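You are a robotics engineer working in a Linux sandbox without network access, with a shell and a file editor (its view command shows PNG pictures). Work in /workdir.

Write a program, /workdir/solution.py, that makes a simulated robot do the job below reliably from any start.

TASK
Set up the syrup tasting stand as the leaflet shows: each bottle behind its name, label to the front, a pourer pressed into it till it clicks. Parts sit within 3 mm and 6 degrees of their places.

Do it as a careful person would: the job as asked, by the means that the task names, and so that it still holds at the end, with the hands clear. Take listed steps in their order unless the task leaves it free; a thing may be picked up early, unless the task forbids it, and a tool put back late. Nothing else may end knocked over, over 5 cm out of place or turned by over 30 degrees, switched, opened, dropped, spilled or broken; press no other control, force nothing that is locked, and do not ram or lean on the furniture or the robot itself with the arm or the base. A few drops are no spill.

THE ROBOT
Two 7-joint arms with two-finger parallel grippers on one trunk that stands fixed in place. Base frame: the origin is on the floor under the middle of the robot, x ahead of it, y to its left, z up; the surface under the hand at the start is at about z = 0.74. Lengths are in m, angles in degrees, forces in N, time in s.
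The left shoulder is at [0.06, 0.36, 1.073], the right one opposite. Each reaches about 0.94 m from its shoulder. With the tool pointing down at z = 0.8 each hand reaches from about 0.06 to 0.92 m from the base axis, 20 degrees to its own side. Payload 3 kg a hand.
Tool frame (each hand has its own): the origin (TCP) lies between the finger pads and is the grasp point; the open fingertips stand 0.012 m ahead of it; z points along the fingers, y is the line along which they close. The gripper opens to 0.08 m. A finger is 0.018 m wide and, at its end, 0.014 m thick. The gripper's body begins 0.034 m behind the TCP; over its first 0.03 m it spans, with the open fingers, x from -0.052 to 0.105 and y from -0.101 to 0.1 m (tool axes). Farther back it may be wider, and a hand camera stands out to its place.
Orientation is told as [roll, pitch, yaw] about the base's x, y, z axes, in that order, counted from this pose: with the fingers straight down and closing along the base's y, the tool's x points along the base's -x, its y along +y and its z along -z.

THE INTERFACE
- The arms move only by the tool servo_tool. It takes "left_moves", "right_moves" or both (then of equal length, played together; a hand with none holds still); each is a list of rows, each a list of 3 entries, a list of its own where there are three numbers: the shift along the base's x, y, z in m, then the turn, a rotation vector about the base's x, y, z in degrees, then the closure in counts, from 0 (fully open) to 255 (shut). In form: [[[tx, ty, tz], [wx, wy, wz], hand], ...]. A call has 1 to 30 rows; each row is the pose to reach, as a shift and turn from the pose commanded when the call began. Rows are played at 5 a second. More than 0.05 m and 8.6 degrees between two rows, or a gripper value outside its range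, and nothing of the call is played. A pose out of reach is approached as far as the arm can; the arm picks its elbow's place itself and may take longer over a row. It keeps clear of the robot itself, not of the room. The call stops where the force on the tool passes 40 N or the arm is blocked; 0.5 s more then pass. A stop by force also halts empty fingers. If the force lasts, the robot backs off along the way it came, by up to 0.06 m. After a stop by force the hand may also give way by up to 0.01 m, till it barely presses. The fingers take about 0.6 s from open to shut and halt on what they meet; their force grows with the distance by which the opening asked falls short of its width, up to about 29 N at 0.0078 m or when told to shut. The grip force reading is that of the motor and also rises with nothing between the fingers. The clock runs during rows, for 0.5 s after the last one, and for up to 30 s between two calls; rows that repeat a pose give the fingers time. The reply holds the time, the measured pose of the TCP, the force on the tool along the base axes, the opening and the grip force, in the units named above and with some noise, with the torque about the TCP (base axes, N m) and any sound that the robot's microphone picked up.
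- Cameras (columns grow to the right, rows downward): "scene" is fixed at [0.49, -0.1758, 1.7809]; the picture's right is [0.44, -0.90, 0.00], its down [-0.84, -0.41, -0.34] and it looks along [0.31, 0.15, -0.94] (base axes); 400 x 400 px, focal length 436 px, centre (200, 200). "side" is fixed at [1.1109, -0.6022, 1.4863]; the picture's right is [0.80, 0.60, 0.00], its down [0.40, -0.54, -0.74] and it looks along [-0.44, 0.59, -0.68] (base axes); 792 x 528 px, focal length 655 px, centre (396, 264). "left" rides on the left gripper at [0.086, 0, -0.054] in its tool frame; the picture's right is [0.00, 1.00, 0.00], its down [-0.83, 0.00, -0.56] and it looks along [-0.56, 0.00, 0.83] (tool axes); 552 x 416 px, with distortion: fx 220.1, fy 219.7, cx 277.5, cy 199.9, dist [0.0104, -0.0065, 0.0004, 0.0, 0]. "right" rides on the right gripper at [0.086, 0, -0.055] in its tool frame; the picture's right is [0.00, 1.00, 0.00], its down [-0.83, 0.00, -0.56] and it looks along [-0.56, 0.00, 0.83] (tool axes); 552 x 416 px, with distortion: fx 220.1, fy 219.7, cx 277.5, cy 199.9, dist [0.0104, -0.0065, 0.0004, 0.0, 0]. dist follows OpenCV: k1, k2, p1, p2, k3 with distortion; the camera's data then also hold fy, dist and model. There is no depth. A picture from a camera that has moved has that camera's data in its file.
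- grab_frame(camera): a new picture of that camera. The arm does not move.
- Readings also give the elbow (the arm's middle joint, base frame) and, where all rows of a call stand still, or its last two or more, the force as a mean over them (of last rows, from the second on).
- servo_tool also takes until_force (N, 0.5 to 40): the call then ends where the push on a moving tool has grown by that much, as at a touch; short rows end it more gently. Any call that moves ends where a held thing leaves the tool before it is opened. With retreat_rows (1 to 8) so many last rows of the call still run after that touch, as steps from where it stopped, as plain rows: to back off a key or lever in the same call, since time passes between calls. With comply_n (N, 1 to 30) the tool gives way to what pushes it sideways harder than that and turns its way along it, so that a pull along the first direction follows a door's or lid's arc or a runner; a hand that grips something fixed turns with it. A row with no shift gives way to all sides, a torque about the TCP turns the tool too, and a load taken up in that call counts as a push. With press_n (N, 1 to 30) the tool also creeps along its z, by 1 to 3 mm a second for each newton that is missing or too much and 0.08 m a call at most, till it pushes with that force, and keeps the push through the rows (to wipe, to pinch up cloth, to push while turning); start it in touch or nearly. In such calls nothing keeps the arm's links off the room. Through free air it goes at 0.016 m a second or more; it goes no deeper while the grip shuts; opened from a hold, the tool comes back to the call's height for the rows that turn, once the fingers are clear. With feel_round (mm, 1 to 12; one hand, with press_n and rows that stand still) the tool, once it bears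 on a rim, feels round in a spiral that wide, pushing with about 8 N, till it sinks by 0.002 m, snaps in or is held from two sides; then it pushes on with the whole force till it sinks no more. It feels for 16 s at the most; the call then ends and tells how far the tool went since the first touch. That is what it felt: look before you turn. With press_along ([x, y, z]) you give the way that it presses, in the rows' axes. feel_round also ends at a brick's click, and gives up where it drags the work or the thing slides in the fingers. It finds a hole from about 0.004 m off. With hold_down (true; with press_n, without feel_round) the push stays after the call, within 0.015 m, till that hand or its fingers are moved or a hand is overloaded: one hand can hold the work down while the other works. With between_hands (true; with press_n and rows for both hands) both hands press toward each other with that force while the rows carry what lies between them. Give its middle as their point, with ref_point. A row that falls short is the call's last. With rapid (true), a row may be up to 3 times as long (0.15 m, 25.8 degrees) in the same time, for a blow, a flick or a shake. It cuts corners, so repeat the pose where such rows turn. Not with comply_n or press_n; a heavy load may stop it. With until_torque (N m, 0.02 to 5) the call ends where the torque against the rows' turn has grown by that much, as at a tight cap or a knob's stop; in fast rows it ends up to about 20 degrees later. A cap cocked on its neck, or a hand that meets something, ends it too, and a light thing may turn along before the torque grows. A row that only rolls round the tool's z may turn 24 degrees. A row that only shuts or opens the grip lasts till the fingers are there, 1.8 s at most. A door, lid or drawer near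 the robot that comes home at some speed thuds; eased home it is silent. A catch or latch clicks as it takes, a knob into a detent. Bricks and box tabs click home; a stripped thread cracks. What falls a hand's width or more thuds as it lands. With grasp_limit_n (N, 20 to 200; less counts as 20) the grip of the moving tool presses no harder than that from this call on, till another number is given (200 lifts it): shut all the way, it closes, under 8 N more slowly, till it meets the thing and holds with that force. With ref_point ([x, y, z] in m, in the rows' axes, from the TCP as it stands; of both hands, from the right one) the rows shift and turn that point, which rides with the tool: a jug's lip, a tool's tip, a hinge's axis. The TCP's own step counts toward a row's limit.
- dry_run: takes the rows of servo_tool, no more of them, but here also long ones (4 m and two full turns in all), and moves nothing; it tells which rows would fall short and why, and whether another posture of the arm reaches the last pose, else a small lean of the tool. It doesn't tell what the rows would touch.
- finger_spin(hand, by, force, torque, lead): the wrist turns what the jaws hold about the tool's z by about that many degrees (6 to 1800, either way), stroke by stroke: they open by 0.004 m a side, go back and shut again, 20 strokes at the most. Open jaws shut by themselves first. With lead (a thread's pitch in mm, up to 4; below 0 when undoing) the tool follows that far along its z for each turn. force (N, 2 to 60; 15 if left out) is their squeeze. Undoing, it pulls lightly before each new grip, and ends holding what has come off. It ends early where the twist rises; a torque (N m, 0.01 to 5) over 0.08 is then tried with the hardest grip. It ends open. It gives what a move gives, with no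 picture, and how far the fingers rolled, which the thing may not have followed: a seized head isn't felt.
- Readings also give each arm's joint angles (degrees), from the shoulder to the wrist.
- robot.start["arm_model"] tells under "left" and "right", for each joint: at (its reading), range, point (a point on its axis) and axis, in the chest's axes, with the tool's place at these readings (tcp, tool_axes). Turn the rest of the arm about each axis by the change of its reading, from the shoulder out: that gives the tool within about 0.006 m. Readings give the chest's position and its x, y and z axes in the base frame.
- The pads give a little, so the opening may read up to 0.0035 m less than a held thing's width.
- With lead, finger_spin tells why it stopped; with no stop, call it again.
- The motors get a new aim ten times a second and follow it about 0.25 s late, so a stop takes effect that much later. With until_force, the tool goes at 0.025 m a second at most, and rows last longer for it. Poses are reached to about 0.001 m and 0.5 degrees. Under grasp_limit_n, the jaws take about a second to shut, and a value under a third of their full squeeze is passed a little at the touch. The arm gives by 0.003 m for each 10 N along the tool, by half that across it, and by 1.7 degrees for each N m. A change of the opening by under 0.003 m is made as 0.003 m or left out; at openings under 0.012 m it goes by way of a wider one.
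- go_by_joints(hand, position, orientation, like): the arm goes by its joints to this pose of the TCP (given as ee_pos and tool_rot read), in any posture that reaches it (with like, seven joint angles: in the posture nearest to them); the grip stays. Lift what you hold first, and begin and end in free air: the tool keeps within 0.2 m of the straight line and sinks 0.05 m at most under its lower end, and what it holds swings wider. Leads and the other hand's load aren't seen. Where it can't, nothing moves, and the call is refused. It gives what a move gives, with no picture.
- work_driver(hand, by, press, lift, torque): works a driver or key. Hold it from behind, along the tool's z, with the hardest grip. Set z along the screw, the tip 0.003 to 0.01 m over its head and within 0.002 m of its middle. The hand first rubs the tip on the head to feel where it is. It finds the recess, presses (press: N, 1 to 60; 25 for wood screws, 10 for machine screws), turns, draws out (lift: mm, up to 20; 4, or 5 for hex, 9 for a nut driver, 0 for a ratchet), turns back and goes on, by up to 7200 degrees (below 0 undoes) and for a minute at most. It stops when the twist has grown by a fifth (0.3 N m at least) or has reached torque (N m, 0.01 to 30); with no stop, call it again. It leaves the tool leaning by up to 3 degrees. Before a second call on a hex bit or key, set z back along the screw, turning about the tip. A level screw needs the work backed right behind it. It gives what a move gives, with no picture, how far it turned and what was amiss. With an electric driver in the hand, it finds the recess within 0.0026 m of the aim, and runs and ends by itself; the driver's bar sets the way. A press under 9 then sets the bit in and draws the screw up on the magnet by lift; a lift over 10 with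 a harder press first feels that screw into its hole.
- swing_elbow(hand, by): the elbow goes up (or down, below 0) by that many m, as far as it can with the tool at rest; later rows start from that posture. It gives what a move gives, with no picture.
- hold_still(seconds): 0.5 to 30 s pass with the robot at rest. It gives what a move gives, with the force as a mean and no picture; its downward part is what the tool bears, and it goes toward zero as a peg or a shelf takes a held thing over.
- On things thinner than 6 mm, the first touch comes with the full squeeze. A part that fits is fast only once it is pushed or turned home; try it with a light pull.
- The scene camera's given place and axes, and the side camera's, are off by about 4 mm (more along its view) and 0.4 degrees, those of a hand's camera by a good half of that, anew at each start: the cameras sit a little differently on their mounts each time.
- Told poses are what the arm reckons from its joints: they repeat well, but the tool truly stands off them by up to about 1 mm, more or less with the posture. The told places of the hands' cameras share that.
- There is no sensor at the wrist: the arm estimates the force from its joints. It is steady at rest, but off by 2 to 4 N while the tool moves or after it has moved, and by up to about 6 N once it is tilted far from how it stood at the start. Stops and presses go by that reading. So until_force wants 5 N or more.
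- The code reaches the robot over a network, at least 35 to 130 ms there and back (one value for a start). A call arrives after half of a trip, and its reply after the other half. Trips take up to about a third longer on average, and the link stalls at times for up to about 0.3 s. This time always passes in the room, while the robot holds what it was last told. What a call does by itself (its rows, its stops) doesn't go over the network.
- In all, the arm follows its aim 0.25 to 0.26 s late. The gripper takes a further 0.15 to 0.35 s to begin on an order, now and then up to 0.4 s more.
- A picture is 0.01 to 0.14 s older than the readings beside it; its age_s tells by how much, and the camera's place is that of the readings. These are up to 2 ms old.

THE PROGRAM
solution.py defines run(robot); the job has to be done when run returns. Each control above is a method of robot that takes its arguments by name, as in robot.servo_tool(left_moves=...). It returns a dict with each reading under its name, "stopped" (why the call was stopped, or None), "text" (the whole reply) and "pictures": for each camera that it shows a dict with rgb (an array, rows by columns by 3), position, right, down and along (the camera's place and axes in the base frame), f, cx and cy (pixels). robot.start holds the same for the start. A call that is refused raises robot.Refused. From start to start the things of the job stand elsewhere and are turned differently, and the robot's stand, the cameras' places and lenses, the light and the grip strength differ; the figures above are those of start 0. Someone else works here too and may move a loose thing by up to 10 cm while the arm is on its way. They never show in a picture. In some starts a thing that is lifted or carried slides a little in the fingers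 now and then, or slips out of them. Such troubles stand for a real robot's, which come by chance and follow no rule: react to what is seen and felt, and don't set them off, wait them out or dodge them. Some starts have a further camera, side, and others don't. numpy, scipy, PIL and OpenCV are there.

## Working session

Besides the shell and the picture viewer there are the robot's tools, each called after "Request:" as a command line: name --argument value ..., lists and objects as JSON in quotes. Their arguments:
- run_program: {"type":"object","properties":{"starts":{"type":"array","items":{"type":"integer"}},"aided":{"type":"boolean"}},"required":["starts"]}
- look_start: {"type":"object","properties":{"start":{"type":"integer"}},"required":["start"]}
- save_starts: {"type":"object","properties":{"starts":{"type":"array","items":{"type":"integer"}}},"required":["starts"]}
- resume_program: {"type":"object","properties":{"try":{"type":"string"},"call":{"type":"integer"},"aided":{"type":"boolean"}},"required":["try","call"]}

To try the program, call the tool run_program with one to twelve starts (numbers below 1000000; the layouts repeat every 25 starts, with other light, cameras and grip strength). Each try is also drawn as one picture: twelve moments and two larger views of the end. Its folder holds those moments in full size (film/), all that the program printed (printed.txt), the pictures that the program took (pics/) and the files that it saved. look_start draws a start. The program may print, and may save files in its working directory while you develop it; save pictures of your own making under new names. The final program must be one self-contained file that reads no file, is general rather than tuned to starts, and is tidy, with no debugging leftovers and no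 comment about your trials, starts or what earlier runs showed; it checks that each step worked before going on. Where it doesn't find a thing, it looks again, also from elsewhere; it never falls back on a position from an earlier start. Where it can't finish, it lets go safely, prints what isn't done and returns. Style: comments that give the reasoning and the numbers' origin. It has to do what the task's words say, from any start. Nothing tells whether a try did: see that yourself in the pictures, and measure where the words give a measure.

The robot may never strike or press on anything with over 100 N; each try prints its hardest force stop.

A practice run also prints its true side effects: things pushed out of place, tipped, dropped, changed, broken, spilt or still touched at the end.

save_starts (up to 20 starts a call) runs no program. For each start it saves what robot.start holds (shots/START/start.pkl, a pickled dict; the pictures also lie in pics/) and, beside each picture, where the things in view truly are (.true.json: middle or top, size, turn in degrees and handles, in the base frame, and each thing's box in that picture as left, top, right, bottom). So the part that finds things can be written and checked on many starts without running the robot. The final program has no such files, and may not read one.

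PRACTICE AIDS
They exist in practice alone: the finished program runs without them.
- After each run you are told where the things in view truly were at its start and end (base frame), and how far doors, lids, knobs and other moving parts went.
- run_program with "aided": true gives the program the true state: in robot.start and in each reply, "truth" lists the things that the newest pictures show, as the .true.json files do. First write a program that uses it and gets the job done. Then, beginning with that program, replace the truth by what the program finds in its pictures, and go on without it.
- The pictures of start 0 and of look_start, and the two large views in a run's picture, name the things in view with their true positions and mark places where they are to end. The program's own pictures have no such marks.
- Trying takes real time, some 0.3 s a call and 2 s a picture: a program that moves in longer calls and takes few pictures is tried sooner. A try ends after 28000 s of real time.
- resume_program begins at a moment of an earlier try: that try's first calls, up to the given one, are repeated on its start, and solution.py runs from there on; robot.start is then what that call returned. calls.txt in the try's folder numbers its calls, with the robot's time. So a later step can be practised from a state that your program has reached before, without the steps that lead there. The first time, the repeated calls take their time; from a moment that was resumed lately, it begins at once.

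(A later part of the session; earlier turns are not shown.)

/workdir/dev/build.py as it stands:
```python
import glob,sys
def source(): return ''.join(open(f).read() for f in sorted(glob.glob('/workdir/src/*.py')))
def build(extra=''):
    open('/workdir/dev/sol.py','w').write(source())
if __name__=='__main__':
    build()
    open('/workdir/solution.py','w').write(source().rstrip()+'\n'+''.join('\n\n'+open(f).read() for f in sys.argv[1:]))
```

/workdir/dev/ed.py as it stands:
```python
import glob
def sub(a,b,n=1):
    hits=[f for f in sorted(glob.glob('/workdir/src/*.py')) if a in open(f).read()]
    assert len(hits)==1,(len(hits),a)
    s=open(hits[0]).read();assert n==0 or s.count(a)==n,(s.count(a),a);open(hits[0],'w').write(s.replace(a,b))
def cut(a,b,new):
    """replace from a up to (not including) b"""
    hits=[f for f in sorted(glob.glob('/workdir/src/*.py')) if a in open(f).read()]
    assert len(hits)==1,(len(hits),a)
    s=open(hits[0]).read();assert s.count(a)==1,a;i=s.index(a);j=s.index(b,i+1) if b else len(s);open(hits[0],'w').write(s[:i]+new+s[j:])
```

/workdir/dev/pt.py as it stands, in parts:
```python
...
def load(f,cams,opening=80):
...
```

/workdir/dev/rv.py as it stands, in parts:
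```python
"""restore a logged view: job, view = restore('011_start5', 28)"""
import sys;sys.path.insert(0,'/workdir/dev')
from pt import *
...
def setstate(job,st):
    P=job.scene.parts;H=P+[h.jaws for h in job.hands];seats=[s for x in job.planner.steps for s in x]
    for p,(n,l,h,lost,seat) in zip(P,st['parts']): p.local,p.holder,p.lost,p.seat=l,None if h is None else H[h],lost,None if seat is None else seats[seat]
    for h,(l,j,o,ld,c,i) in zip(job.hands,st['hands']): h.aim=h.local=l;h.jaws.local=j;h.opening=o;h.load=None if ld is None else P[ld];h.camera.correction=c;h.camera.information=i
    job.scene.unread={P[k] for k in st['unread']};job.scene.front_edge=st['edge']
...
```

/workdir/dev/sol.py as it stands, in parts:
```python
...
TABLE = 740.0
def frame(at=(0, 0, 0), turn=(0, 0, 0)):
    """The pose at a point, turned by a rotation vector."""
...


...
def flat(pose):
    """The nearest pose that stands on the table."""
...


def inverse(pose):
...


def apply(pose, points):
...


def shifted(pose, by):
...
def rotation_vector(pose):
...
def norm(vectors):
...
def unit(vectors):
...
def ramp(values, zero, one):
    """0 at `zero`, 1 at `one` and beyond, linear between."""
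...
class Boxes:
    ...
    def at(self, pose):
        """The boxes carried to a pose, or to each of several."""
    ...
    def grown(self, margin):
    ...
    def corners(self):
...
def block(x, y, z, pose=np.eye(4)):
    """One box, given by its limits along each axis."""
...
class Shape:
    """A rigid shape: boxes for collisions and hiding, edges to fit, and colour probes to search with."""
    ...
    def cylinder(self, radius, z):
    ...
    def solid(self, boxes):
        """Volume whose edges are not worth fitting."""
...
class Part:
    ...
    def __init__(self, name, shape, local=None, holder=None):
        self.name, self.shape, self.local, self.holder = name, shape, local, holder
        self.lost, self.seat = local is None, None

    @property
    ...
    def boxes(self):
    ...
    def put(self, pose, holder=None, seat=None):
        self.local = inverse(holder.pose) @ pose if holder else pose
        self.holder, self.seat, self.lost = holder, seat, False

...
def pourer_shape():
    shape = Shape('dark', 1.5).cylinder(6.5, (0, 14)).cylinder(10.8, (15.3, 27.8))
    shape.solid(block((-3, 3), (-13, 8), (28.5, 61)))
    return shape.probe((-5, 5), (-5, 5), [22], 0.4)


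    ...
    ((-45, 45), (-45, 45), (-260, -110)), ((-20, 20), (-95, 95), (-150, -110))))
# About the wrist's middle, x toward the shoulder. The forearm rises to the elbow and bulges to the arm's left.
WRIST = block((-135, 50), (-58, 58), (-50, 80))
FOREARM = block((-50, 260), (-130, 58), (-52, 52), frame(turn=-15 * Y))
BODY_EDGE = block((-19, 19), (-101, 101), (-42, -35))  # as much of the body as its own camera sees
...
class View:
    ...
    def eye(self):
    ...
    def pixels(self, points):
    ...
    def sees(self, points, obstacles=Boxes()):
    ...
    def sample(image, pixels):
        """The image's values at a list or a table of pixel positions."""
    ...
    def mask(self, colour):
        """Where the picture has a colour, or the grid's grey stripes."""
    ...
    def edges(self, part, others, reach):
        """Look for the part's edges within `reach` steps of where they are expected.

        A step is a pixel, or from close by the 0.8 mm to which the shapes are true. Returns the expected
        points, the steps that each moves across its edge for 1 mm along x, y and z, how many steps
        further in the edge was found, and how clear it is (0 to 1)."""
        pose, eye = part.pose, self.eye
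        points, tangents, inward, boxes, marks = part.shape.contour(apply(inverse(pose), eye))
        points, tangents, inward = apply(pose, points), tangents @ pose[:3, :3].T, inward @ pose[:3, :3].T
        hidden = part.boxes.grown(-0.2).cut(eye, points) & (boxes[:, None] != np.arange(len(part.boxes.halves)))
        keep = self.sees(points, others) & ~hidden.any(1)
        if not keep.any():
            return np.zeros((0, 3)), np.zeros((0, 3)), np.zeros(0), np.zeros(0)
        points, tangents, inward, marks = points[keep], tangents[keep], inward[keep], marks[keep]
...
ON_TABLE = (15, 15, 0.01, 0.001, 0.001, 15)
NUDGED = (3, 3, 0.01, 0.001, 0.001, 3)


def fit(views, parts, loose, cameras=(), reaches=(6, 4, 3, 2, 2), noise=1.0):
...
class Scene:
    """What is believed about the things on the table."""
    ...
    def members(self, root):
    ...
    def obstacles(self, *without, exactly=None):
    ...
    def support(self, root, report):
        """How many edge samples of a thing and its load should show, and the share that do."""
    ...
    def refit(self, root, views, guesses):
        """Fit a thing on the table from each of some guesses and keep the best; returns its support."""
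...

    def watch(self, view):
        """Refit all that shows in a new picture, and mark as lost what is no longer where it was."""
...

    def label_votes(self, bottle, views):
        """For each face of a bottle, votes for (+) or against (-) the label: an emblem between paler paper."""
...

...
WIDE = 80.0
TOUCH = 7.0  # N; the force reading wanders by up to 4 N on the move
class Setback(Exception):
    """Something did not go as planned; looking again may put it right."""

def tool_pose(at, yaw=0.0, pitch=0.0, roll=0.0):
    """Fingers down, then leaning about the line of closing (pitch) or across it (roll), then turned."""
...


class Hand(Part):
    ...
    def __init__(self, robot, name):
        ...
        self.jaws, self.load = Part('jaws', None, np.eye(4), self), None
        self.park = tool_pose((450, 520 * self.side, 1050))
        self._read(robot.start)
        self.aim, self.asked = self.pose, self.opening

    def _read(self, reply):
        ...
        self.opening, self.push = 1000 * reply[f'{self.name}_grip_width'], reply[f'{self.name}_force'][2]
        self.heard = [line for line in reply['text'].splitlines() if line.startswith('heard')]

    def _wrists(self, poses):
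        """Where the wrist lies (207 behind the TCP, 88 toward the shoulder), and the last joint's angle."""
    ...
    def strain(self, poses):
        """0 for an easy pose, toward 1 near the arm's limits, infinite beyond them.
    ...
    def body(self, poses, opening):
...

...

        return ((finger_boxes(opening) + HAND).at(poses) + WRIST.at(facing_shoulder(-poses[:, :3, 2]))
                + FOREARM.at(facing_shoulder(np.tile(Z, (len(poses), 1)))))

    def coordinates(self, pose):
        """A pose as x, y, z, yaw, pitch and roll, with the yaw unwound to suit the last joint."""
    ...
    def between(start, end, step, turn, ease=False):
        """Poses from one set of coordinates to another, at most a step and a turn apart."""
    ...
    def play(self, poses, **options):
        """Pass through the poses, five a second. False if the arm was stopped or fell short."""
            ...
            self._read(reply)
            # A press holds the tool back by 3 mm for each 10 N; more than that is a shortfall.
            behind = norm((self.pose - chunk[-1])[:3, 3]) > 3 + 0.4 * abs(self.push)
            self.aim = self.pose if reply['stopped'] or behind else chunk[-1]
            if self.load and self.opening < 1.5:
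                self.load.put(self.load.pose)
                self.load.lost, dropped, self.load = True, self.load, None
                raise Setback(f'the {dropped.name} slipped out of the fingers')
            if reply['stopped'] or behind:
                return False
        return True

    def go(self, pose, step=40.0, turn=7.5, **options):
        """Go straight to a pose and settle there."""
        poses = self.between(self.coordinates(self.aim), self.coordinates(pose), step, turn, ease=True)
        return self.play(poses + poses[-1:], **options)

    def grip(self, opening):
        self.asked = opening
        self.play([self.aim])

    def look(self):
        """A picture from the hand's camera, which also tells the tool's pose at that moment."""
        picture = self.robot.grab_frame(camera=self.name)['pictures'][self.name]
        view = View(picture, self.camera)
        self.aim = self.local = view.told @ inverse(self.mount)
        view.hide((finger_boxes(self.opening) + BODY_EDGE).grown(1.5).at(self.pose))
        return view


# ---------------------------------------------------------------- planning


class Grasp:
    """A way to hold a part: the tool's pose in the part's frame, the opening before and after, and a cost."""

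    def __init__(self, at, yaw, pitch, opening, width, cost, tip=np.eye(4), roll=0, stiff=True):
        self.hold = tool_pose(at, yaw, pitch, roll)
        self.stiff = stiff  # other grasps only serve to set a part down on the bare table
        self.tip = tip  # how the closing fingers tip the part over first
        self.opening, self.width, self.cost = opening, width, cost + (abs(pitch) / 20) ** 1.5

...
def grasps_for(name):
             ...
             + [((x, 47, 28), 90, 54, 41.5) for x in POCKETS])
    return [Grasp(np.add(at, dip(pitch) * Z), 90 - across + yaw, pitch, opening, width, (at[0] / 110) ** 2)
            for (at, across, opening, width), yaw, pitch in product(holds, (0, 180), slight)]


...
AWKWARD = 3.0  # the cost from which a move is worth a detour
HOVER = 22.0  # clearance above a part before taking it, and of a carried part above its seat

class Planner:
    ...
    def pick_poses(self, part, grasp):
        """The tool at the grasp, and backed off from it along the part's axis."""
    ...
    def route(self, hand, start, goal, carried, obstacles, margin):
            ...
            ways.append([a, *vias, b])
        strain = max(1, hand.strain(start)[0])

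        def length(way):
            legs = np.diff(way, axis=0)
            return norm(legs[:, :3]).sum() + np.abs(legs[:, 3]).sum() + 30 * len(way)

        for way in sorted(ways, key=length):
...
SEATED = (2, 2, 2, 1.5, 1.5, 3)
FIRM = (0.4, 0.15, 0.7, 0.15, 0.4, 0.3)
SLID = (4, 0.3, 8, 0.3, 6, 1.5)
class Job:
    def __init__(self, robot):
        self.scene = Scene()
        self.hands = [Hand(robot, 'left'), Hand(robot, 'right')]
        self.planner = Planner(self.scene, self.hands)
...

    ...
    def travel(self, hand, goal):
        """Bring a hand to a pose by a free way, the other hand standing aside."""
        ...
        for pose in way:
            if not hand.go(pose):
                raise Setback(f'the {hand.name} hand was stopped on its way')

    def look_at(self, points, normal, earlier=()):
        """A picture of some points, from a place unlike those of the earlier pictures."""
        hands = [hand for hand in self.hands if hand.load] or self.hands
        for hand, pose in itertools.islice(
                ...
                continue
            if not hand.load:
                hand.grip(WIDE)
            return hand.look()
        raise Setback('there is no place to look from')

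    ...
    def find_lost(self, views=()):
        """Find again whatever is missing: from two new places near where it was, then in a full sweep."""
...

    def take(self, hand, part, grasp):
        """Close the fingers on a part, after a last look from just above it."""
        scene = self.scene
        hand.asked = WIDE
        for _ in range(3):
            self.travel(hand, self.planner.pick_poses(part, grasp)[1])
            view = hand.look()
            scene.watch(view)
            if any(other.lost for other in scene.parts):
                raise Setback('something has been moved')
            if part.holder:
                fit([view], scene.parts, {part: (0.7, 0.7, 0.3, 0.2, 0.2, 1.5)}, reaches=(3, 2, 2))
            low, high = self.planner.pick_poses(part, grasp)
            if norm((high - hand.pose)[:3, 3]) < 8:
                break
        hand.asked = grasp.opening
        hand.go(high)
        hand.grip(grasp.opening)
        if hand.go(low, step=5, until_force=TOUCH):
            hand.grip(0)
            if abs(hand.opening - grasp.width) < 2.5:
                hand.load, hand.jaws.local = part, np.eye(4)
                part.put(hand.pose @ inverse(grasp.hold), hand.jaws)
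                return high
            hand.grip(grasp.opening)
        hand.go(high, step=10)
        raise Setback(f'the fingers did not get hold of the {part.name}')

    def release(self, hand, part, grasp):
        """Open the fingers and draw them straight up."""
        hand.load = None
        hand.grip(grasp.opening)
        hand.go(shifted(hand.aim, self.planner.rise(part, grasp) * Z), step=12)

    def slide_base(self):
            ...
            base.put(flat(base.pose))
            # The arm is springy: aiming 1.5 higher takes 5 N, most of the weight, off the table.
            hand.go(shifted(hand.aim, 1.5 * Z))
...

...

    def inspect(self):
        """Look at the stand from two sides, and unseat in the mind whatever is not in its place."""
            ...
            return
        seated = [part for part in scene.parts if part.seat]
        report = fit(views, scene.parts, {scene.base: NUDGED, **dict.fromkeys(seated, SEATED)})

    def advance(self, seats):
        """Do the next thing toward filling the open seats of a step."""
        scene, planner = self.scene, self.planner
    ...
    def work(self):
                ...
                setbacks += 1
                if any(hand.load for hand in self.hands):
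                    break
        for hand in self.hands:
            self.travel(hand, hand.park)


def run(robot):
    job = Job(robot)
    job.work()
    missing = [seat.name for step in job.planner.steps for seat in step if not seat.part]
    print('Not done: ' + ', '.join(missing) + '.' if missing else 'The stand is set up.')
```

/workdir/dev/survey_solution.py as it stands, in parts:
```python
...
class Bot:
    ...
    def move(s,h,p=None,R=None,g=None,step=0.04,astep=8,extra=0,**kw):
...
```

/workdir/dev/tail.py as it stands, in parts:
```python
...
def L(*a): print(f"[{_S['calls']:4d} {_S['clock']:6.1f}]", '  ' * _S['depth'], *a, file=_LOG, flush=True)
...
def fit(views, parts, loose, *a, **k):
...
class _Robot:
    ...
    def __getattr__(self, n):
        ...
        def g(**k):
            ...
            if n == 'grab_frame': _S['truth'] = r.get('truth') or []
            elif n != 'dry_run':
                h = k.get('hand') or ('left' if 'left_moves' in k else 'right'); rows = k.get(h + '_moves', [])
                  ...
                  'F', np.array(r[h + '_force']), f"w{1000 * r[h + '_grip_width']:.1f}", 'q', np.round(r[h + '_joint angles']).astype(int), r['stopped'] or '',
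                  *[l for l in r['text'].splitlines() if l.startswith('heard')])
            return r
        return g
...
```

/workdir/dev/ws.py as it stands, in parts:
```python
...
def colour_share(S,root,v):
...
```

View /workdir/v/a.png

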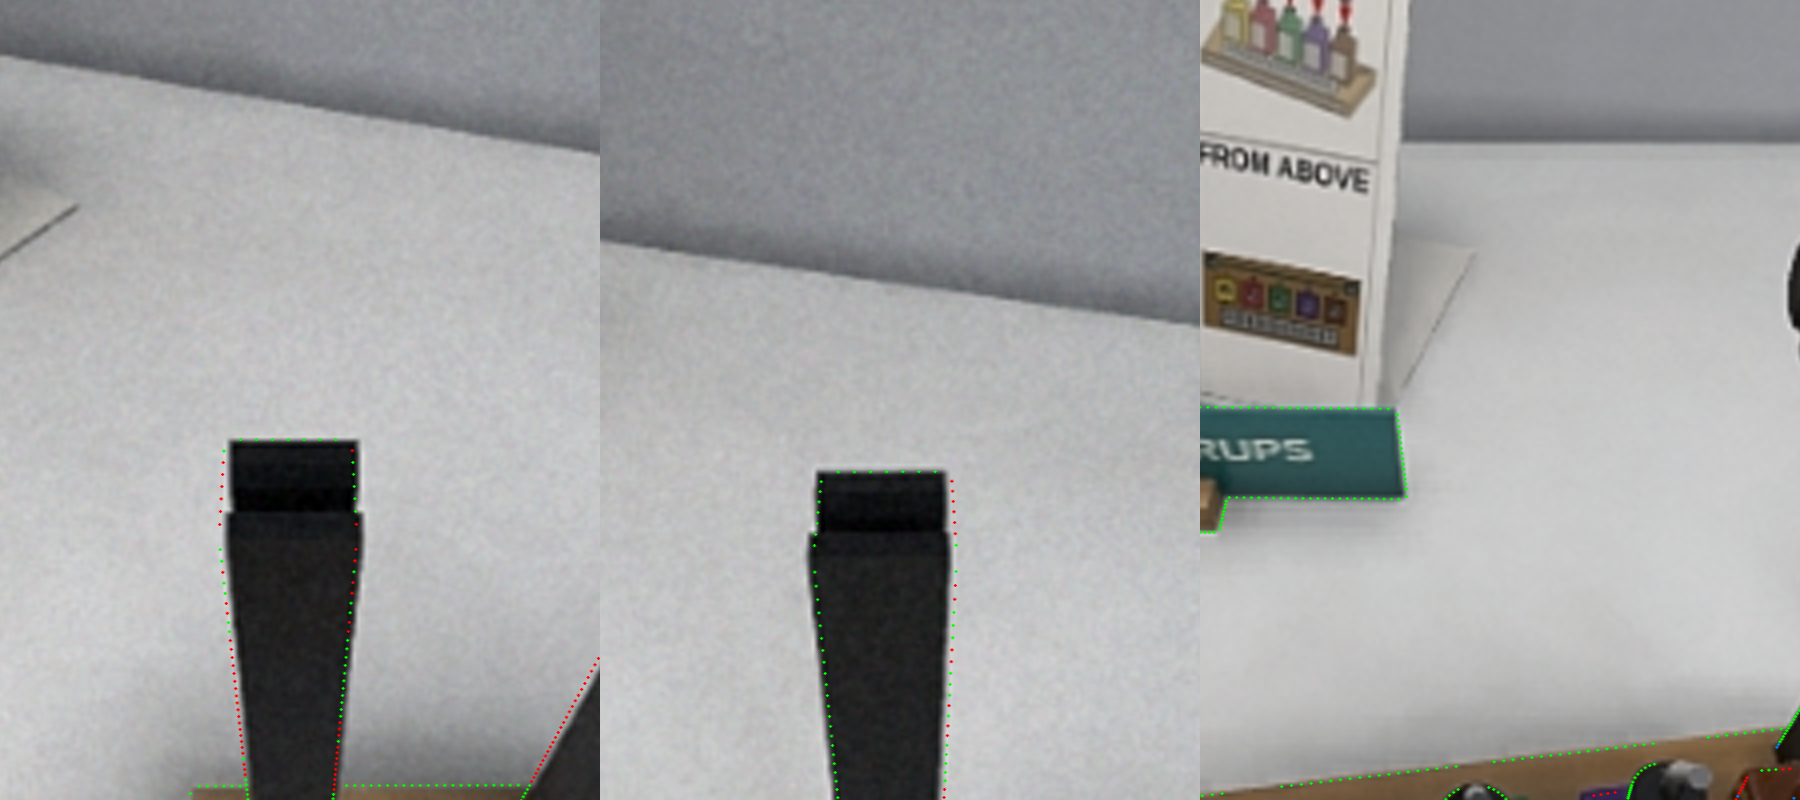

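View /workdir/v/b.png

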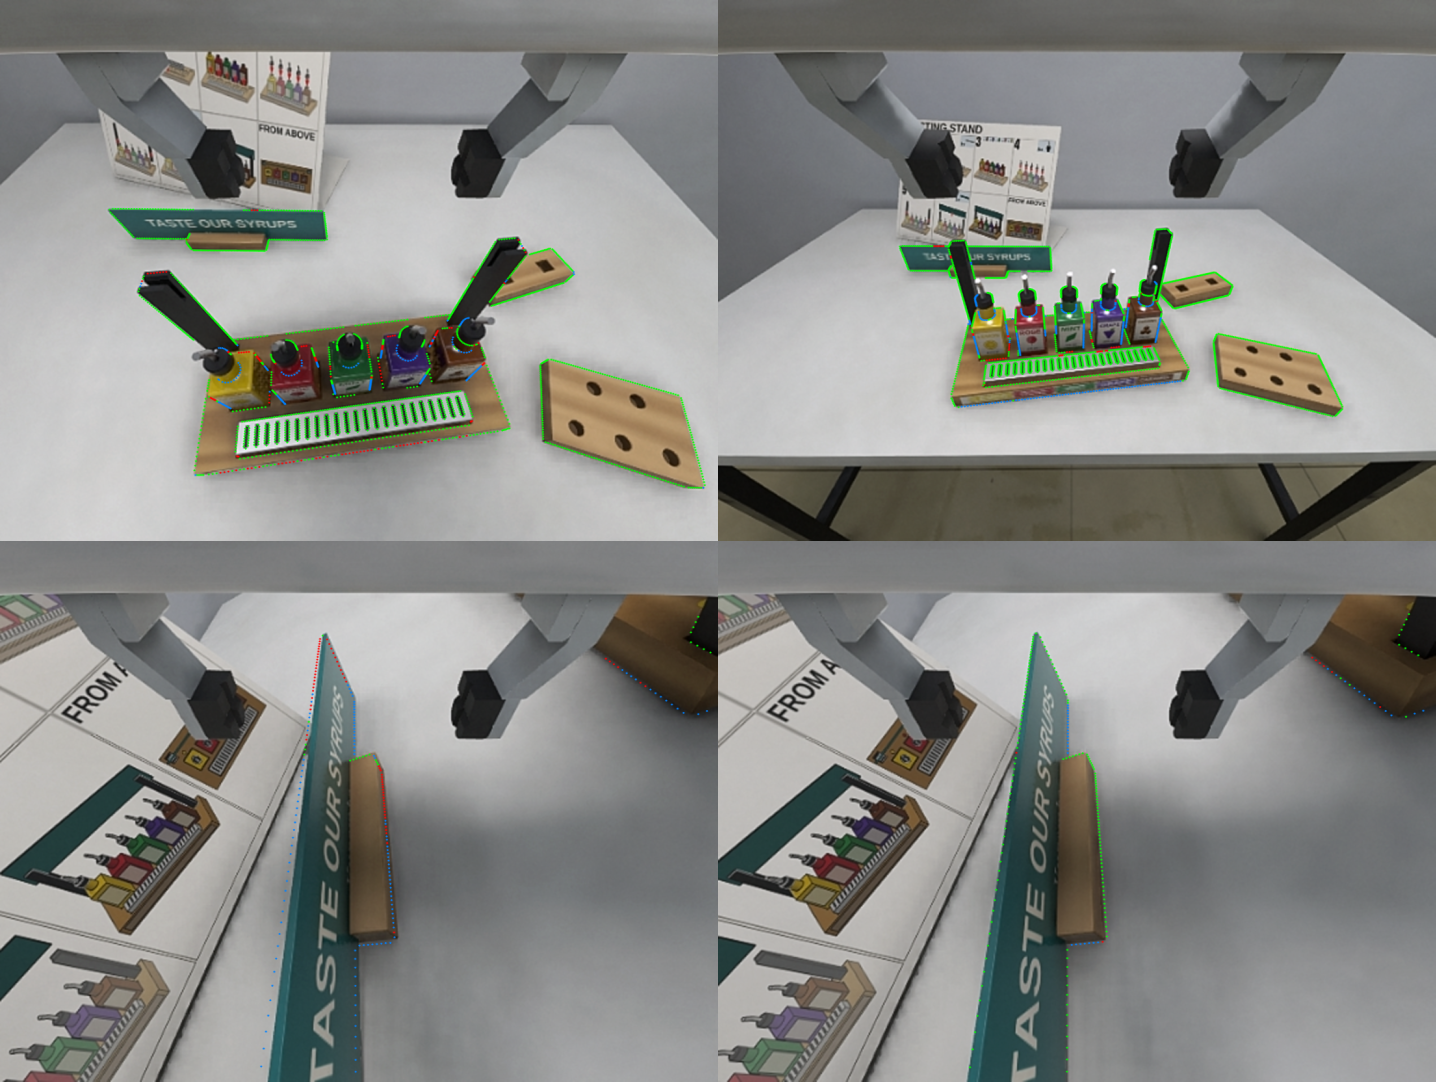

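```bash
cd /workdir; cat > /tmp/e.py <<'E'
import sys;sys.path.insert(0,'/workdir/dev')
from ed import *
# geometry
sub('''        self.lost, self.seat = local is None, None
''','''        self.nominal, self.lost, self.seat = local, local is None, None
''')
sub('''        self.local = inverse(holder.pose) @ pose if holder else pose
''','''        self.local = self.nominal = inverse(holder.pose) @ pose if holder else pose
''')
sub("shape = Shape('dark', 1.5).cylinder(6.5, (0, 14)).cylinder(10.8, (15.3, 27.8))\n    shape.solid(block((-3, 3), (-13, 8), (28.5, 61)))",
    "shape = Shape('dark', 1.5).cylinder(6.3, (2, 14)).cylinder(10.8, (15.3, 27.8))\n    shape.solid(block((-3, 3), (-13, 8), (28.5, 61)) + block((-3, 3), (-3, 3), (0, 2)))")
sub('''The forearm rises to the elbow and bulges to the arm's left.''','''The forearm rises to the elbow and bulges inward.''')
sub('''FOREARM = block((-50, 260), (-130, 58), (-52, 52), frame(turn=-15 * Y))''',
'''FOREARMS = {name: block((-50, 260), across, (-52, 52), frame(turn=-15 * Y))
            for name, across in (('left', (-58, 130)), ('right', (-130, 58)))}''')
sub("+ FOREARM.at(","+ FOREARMS[self.name].at(")
# vision
sub('''        hidden = part.boxes.grown(-0.2).cut(eye, points) & (boxes[:, None] != np.arange(len(part.boxes.halves)))
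''','''        # An edge with more of the same part behind it is no outline.
        ends = np.where(marks[:, None], points, 2 * (points - inward) - eye)
        hidden = part.boxes.grown(-0.2).cut(eye, ends) & (boxes[:, None] != np.arange(len(part.boxes.halves)))
''')
sub('''NUDGED = (3, 3, 0.01, 0.001, 0.001, 3)
''','''NUDGED = (3, 3, 0.01, 0.001, 0.001, 3)
PLAY = (0.6, 0.6, 0.1, 0.05, 0.05, 0.2)  # in a hole
''')
cut('''    def watch(self, view):''','''    def label_votes''','''    def colour_share(self, root, view):
        """The share of a thing's probes in sight that show its colour."""
        seen = [1.0]
        for part in self.members(root):
            for colour, points, weight in part.shape.probes:
                points = apply(part.pose, points)
                points = points[view.sees(points, self.obstacles(part).grown(2)) & (weight > 0)]
                seen += list(view.sample(view.mask(colour), view.pixels(points)))
        return np.mean(seen)

    def watch(self, view):
        """Refit all that shows in a new picture, and mark as lost what is no longer where it was."""
        before = {part: part.local for part in self.parts if part.known and not part.holder and part.shape.edges.size}
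        held = [part for root in before for part in self.members(root) if part.holder]
        for part in held:
            part.local = part.nominal
        report = fit([view], self.parts, dict.fromkeys(before, NUDGED) | dict.fromkeys(held, PLAY))
        for root, pose in before.items():
            count, share = self.support(root, report)
            if count >= 40 and share >= 0.45:
                continue
            # Glare and shade can spoil the edges, so it takes a much better fit, or the colour gone too.
            nearby = [pose @ frame(12 * way) for way in (0 * X, X, -X, Y, -Y)]
            if count < 40 or self.refit(root, [view], nearby) < max(0.55, share + 0.2):
                root.local = pose
                root.lost = count >= 40 and share < 0.3 and self.colour_share(root, view) < 0.45

''')
# hand
sub("self.park = tool_pose((450, 520 * self.side, 1050))","self.park = tool_pose((530, 560 * self.side, 1050))")
sub('''        self._read(robot.start)
''','''        self.clicked = False
        self._read(robot.start)
''')
sub('''        self.heard = [line for line in reply['text'].splitlines() if line.startswith('heard')]
''','''        self.elbow = 1000 * np.array(reply[f'{self.name}_elbow'])
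        self.clicked |= any(line.startswith('heard') and ('snap' in line or 'click' in line)
                            for line in reply['text'].splitlines())
''')
cut('''            # A press holds the tool back''','''    def grip(self''','''            # A press holds the tool back by 3 mm for each 10 N; more than that is a shortfall.
            behind = norm((self.pose - chunk[-1])[:3, 3]) > 3 + 0.4 * abs(self.push)
            self.aim = self.pose if reply['stopped'] or behind else chunk[-1]
            if self.load and (self.opening < 1.5 or 'left the tool' in (reply['stopped'] or '')):
                raise Slip(f'the {self.load.name} slipped in the fingers')
            if reply['stopped'] or behind:
                return False
        return True

    def go(self, pose, step=40.0, turn=7.5, **options):
        """Go straight to a pose and settle there."""
        poses = self.between(self.coordinates(self.aim), self.coordinates(pose), step, turn, ease=True)
        return self.play(poses + poses[-1:], **options)

    def settle(self, pose):
        """Make up for the millimetre or half degree by which the arm misses its aim."""
        for _ in range(2):
            off = inverse(pose) @ self.pose
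            if norm(off[:3, 3]) > 0.4 or norm(rotation_vector(off)) > 0.25:
                self.aim = self.pose
                self.play([pose] * 2)
        self.aim = pose

    def press(self, force, **options):
        """Push straight down with a force for two seconds, then take the load off again."""
        self.play([self.aim] * 10, press_n=force, press_along=[0, 0, -1], **options)
        self.ease_off()

    def ease_off(self):
        """Take the spring out of the arm, which gives 0.3 mm for each newton."""
        for _ in range(3):
            self.aim = self.pose
            if self.push > 3:
                self.play([shifted(self.aim, 0.3 * (self.push - 1) * Z)] * 2)

    def raise_elbow(self):
        """The elbow wanders sideways as the hand turns; the model of the forearm has it at the top."""
        sideways = unit(np.cross(Z, self._wrists(self.pose[None])[0][0] - self.shoulder))
        if abs((self.elbow - self.shoulder) @ sideways) > 45:
            self._read(self.robot.swing_elbow(hand=self.name, by=0.2))
            self.aim = self.pose

''')
sub('''def tool_pose(at''','''class Slip(Setback):
    """The fingers have lost the hold that they had."""


def tool_pose(at''')
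# planner
sub('''            legs = np.diff(way, axis=0)
            return norm(legs[:, :3]).sum() + np.abs(legs[:, 3]).sum() + 30 * len(way)
''','''            # Someone may move a bottle at any time, so ways that pass above their height are preferred.
            legs, heights = np.diff(way, axis=0), np.array(way)[:, 2] - hanging
            low = ramp(np.minimum(heights[1:], heights[:-1]), ABOVE_BOTTLES, ABOVE_BOTTLES - 15)
            return norm(legs[:, :3]).sum() + np.abs(legs[:, 3]).sum() + 30 * len(way) + 3 * low @ norm(legs[:, :2])
''')
sub('''        strain = max(1, hand.strain(start)[0])
''','''        strain, hanging = max(1, hand.strain(start)[0]), carried.corners()[..., 2].max(initial=12)
''')
sub('''HOVER = 22.0 ''','''ABOVE_BOTTLES = TABLE + 115
HOVER = 22.0 ''')
sub("width, (at[0] / 110) ** 2)","width, (at[0] / 110) ** 2 + across / 60)")
# job
sub('''            if not hand.go(pose):
                raise Setback(f'the {hand.name} hand was stopped on its way')
''','''            if not hand.go(pose):
                raise Setback(f'the {hand.name} hand was stopped on its way')
            hand.raise_elbow()
''')
sub("hands = [hand for hand in self.hands if hand.load] or self.hands","hands = [hand for hand in self.hands if not hand.load]")
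sub('''            if not hand.load:
                hand.grip(WIDE)
            return hand.look()''','''            hand.grip(WIDE)
            return hand.look()''')
sub("FIRM = (0.4, 0.15, 0.7, 0.15, 0.4, 0.3)","FIRM = (0.4, 0.15, 0.7, 0.02, 0.3, 0.1)")
cut('''    def take(self, hand''','''    def release(''','''    def take(self, hand, part, grasp):
        """Close the fingers on a part, after a look from above the bottles' height and one from close by."""
        scene = self.scene
        hand.asked = WIDE
        high = self.planner.pick_poses(part, grasp)[1]
        goal = shifted(high, max(0, ABOVE_BOTTLES + 12 - high[2, 3]) * Z)
        for _ in range(4):
            self.travel(hand, goal)
            scene.watch(hand.look())
            if any(other.lost for other in scene.parts):
                raise Setback('something has been moved')
            low, goal = self.planner.pick_poses(part, grasp)
            if norm((goal - hand.pose)[:3, 3]) < 8:
                break
        hand.asked = grasp.opening
        hand.go(goal)
        hand.grip(grasp.opening)
        if hand.go(low, step=5, until_force=TOUCH):
            hand.settle(low)
            hand.grip(0)
            if abs(hand.opening - grasp.width) < 2.5:
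                # The pads centre the part and square it up; along them it stays where it stood.
                off = inverse(hand.pose) @ low
                held = frame(off[:3, 3] * (1, 0, 1), rotation_vector(off) * Y) @ inverse(grasp.hold)
                hand.load, hand.jaws.local = part, np.eye(4)
                part.put(hand.pose @ held, hand.jaws)
                return goal
            hand.grip(grasp.opening)
        hand.go(goal, step=10)
        grasp.cost += 1
        raise Setback(f'the fingers did not get hold of the {part.name}')

''')
cut('''            # The arm is springy: aiming''','''    def inspect(''','''            hold = inverse(base.pose) @ hand.pose
            # The arm is springy: aiming 3 higher takes 10 N, the base's weight, off the table.
            hand.go(shifted(hand.aim, 3 * Z))
            for pose in poses[::-2][::-1]:
                # If friction turns the base between the pads, it prises them apart.
                free = hand.go(shifted(pose @ hold, 3 * Z), step=5, turn=2.5, until_force=15)
                if not (free := free and hand.opening < grasp.width + 2):
                    grasp.cost += 1
                    break
            hand.go(shifted(hand.aim, -3 * Z))
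            base.put(flat(hand.pose @ inverse(hold)))
            self.release(hand, base, grasp)
            self.inspect()
            if not free:
                raise Setback('the base did not slide as it should')
        return bool(way)

    def measure(self, hand):
        """From above the seat, find both the seat and the carried part in one picture."""
        scene, view = self.scene, hand.look()
        before = hand.jaws.local
        fit([view], scene.parts, {hand.jaws: SLID}, reaches=(16, 10, 6, 4, 2, 2))
        hand.jaws.local = before
        fit([view], scene.parts, {hand.jaws: FIRM}, reaches=(3, 2, 2), noise=2)
        scene.watch(view)

    def insert(self, hand, seat, turn):
        """Lower the carried part into a seat, feeling for the hole if it stands on the rim."""
        part = hand.load
        short = 2.5 if part.name == 'pourer' else 0  # a pourer stands on its bead till it is pressed

        def tool(height):
            return shifted(seat.pose(turn), height * Z) @ inverse(part.pose) @ hand.pose

        def above():
            return (part.pose - seat.pose(turn))[2, 3] - short

        for _ in range(6):
            self.travel(hand, tool(seat.depth + HOVER))
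            self.measure(hand)
            if any(other.lost for other in self.scene.parts):
                self.find_lost()
                continue
            if norm((tool(seat.depth + HOVER) - hand.pose)[:3, 3]) > 8:
                continue
            if hand.go(tool(seat.depth + 4), step=5, until_force=TOUCH):
                hand.settle(tool(seat.depth + 4))
                # Slowly past the rim: a stop takes effect a quarter of a second late.
                hand.go(tool(-2.5), step=1.7, until_force=TOUCH)
            if above() > 1.3:
                hand.press(12, feel_round=3)
            if above() < 2:
                return
            hand.ease_off()
            hand.go(shifted(hand.pose, (seat.depth + HOVER - above()) * Z), step=8)
        raise Setback(f'the {part.name} does not go into its place')

    def fill(self, move):
        """Bring a part to its seat."""
        hand, part, seat = move.hand, move.part, move.seat
        high = self.take(hand, part, move.grasp)
        hand.go(high, step=8)
        hand.clicked = False
        self.insert(hand, seat, move.turn)
        for _ in range(2):
            if part.name == 'pourer' and not hand.clicked:
                hand.press(30)
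        hand.ease_off()
        part.put(seat.pose(move.turn), seat.holder, seat if seat.holder else None)
        self.release(hand, part, move.grasp)

''')
sub('''        seated = [part for part in scene.parts if part.seat]
        report = fit(views, scene.parts, {scene.base: NUDGED, **dict.fromkeys(seated, SEATED)})
''','''        seated = [part for part in scene.parts if part.seat]
        report = fit(views, scene.parts, {scene.base: NUDGED, **dict.fromkeys(seated, SEATED)})
        for part in seated:
            part.local = part.nominal
''')
sub('''                if any(hand.load for hand in self.hands):
                    break
''','''                if any(hand.load for hand in self.hands):
                    for hand in self.hands:
                        if hand.load:
                            self.robot.hold_still(seconds=1)
                            hand.look()
                            hand.load = None
                            hand.grip(WIDE)
                            hand.go(shifted(hand.aim, 80 * Z))
                            hand.look()
                    return
''')
sub('''        self.scene = Scene()
''','''        self.scene, self.robot = Scene(), robot
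''')
s=open('/workdir/dev/tail.py').read()
s=s.replace("""*[l for l in r['text'].splitlines() if l.startswith('heard')])""","""*[l for l in r['text'].splitlines() if l.startswith('heard')])
                if 'press_n' in k or n == 'swing_elbow' and not _S.get('swung'): _S['swung'] = _S.get('swung') or n == 'swing_elbow'; L('TEXT', ' | '.join(l for l in r['text'].splitlines() if not l.startswith(('left_', 'right_', 'chest', 'clock'))))""")
s=s.replace("elif n != 'dry_run':","elif n not in ('dry_run', 'hold_still'):")
open('/workdir/dev/tail.py','w').write(s)
s=open('/workdir/dev/rv.py').read()
s=s.replace("p.local,p.holder,p.lost,p.seat=l,","p.nominal=l if h is not None and (seat is not None or h>=len(P)) or p.nominal is None else p.nominal;p.local,p.holder,p.lost,p.seat=l,")
open('/workdir/dev/rv.py','w').write(s)
E
python3 /tmp/e.py && python3 dev/build.py dev/tail.py; cat dev/all.sh; (time bash dev/all.sh) 2>&1 | cut -c1-260
```

```text
cd /workdir; export OMP_NUM_THREADS=1 OPENBLAS_NUM_THREADS=1
(python3 dev/plansim.py 0 2 4 6 8 10 12 14 16 18 20 22 24 > /tmp/p0.txt 2>&1 & sleep 2; python3 dev/plansim.py 1 3 5 7 9 11 13 15 17 19 21 23 > /tmp/p1.txt 2>&1; wait); sort -n /tmp/p0.txt /tmp/p1.txt | sed -E 's/ ?(lem|ros|min|gra|car)L0\.[0-9]//g; s/ (pou|pos)[RL]0\.[0-9]//g'
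0 2s driR1.4 PARK- BASE(830,-134,10)>(638,-38,-80)[r15:0.1]1s sigL0.3
1 4s driL0.3 BASE(745,1,-92)>(673,25,-80)[r15:0.1]3s lemR1.0~ posR1.0 posR1.1 sigL0.3
2 4s driR0.4 BASE(801,-211,4)>(621,-151,-92)[r15:0.1]2s graR0.2 carR0.0 PARK-~ pouR1.0 sigL1.7
3 3s driR0.8 PARK- BASE(816,-87,-175)>(612,-15,-91)[r15:0.4]2s sigL0.7
4 2s driL0.3 BASE(721,19,-80)>(625,19,-86)[l15:0.1]2s sigL2.8
5 3s driL0.3 BASE(748,-9,-95)>(628,-57,-95)[r15:0.1]3s pouR1.0 sigL3.6
6 8s PARK-driR0.0 BASE(811,25,13)>(643,73,-77)[l15:0.9]4s driR0.0 PARK-~ posR1.4 sigL0.3
7 3s driL0.0 BASE(738,-37,-89)>(654,-37,-83)[r15:0.1]2s posR1.0 posR1.0 sigL0.7
8 3s driR2.8 BASE(908,-183,24)>(620,-63,-90)[r15:0.9]1s carL1.0~ sigL0.3
9 6s driL0.0 BASE(717,23,-86)>(645,-13,-86)[l15:0.1]4s PARK-~ PARK-~ sigL0.7
10 2s driR1.4 BASE(848,-40,-163)>(620,-52,-91)[r15:0.6]2s sigL0.4
11 4s driR0.8 PARK- BASE(807,-116,170)>(663,-8,-112)[r15:0.1]3s posR1.8 sigL1.0
12 4s PARK-driR4.7~ driR0.0 BASE(702,-35,-87)>(618,-47,-93)[l15:0.1]2s pouR2.5c sigL0.7
13 3s driR2.1 BASE(887,-73,-20)>(659,-61,-80)[r15:1.6][l15:0.1]2s carL1.0 sigL0.8
14 5s driL0.0 BASE(714,88,-85)>(642,88,-79)[l15:0.1]3s PARK-~ posR1.1 posR2.1 sigL0.7
15 3s driL0.0 BASE(754,-3,-92)>(646,9,-80)[l15:0.4]3s posR1.0 posR2.4 sigL0.8
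16 3s driR0.4 PARK- BASE(838,-192,2)>(646,-96,-76)[r15:0.1]2s PARK- carR0.1 pouR1.0 sigL0.7
17 3s driL0.0 BASE(768,0,-95)>(624,24,-95)[l15:0.4]3s posR1.0 sigL1.2
18 2s driR0.0 BASE(787,-28,-80)>(643,-40,-92)[r15:0.4]2s posR1.0 sigL2.5
19 3s driL0.0 BASE(710,12,-88)>(614,12,-88)[l15:0.1]2s sigL0.3
20 2s driL2.1 BASE(841,-22,158)>(613,26,-88)[r15:0.9]2s sigL0.7
21 4s driR1.1 BASE(850,-48,-14)>(634,12,-86)[r15:0.9]3s rosL1.5~ sigL0.3
22 2s driR0.8 PARK- BASE(833,-55,-23)>(641,5,-83)[r15:0.9]2s sigL0.3
23 4s driL0.0 BASE(757,81,-92)>(637,81,-80)[l15:0.1]3s carL1.1 posR1.8 sigL1.9
24 11s PARK-driR5.3 BASE(676,25,-100)>(688,25,-58)[l15:0.1]4s driR0.0 FAIL the caramel bottle in its pocket

real	0m51.685s
user	1m31.691s
sys	0m3.249s
```

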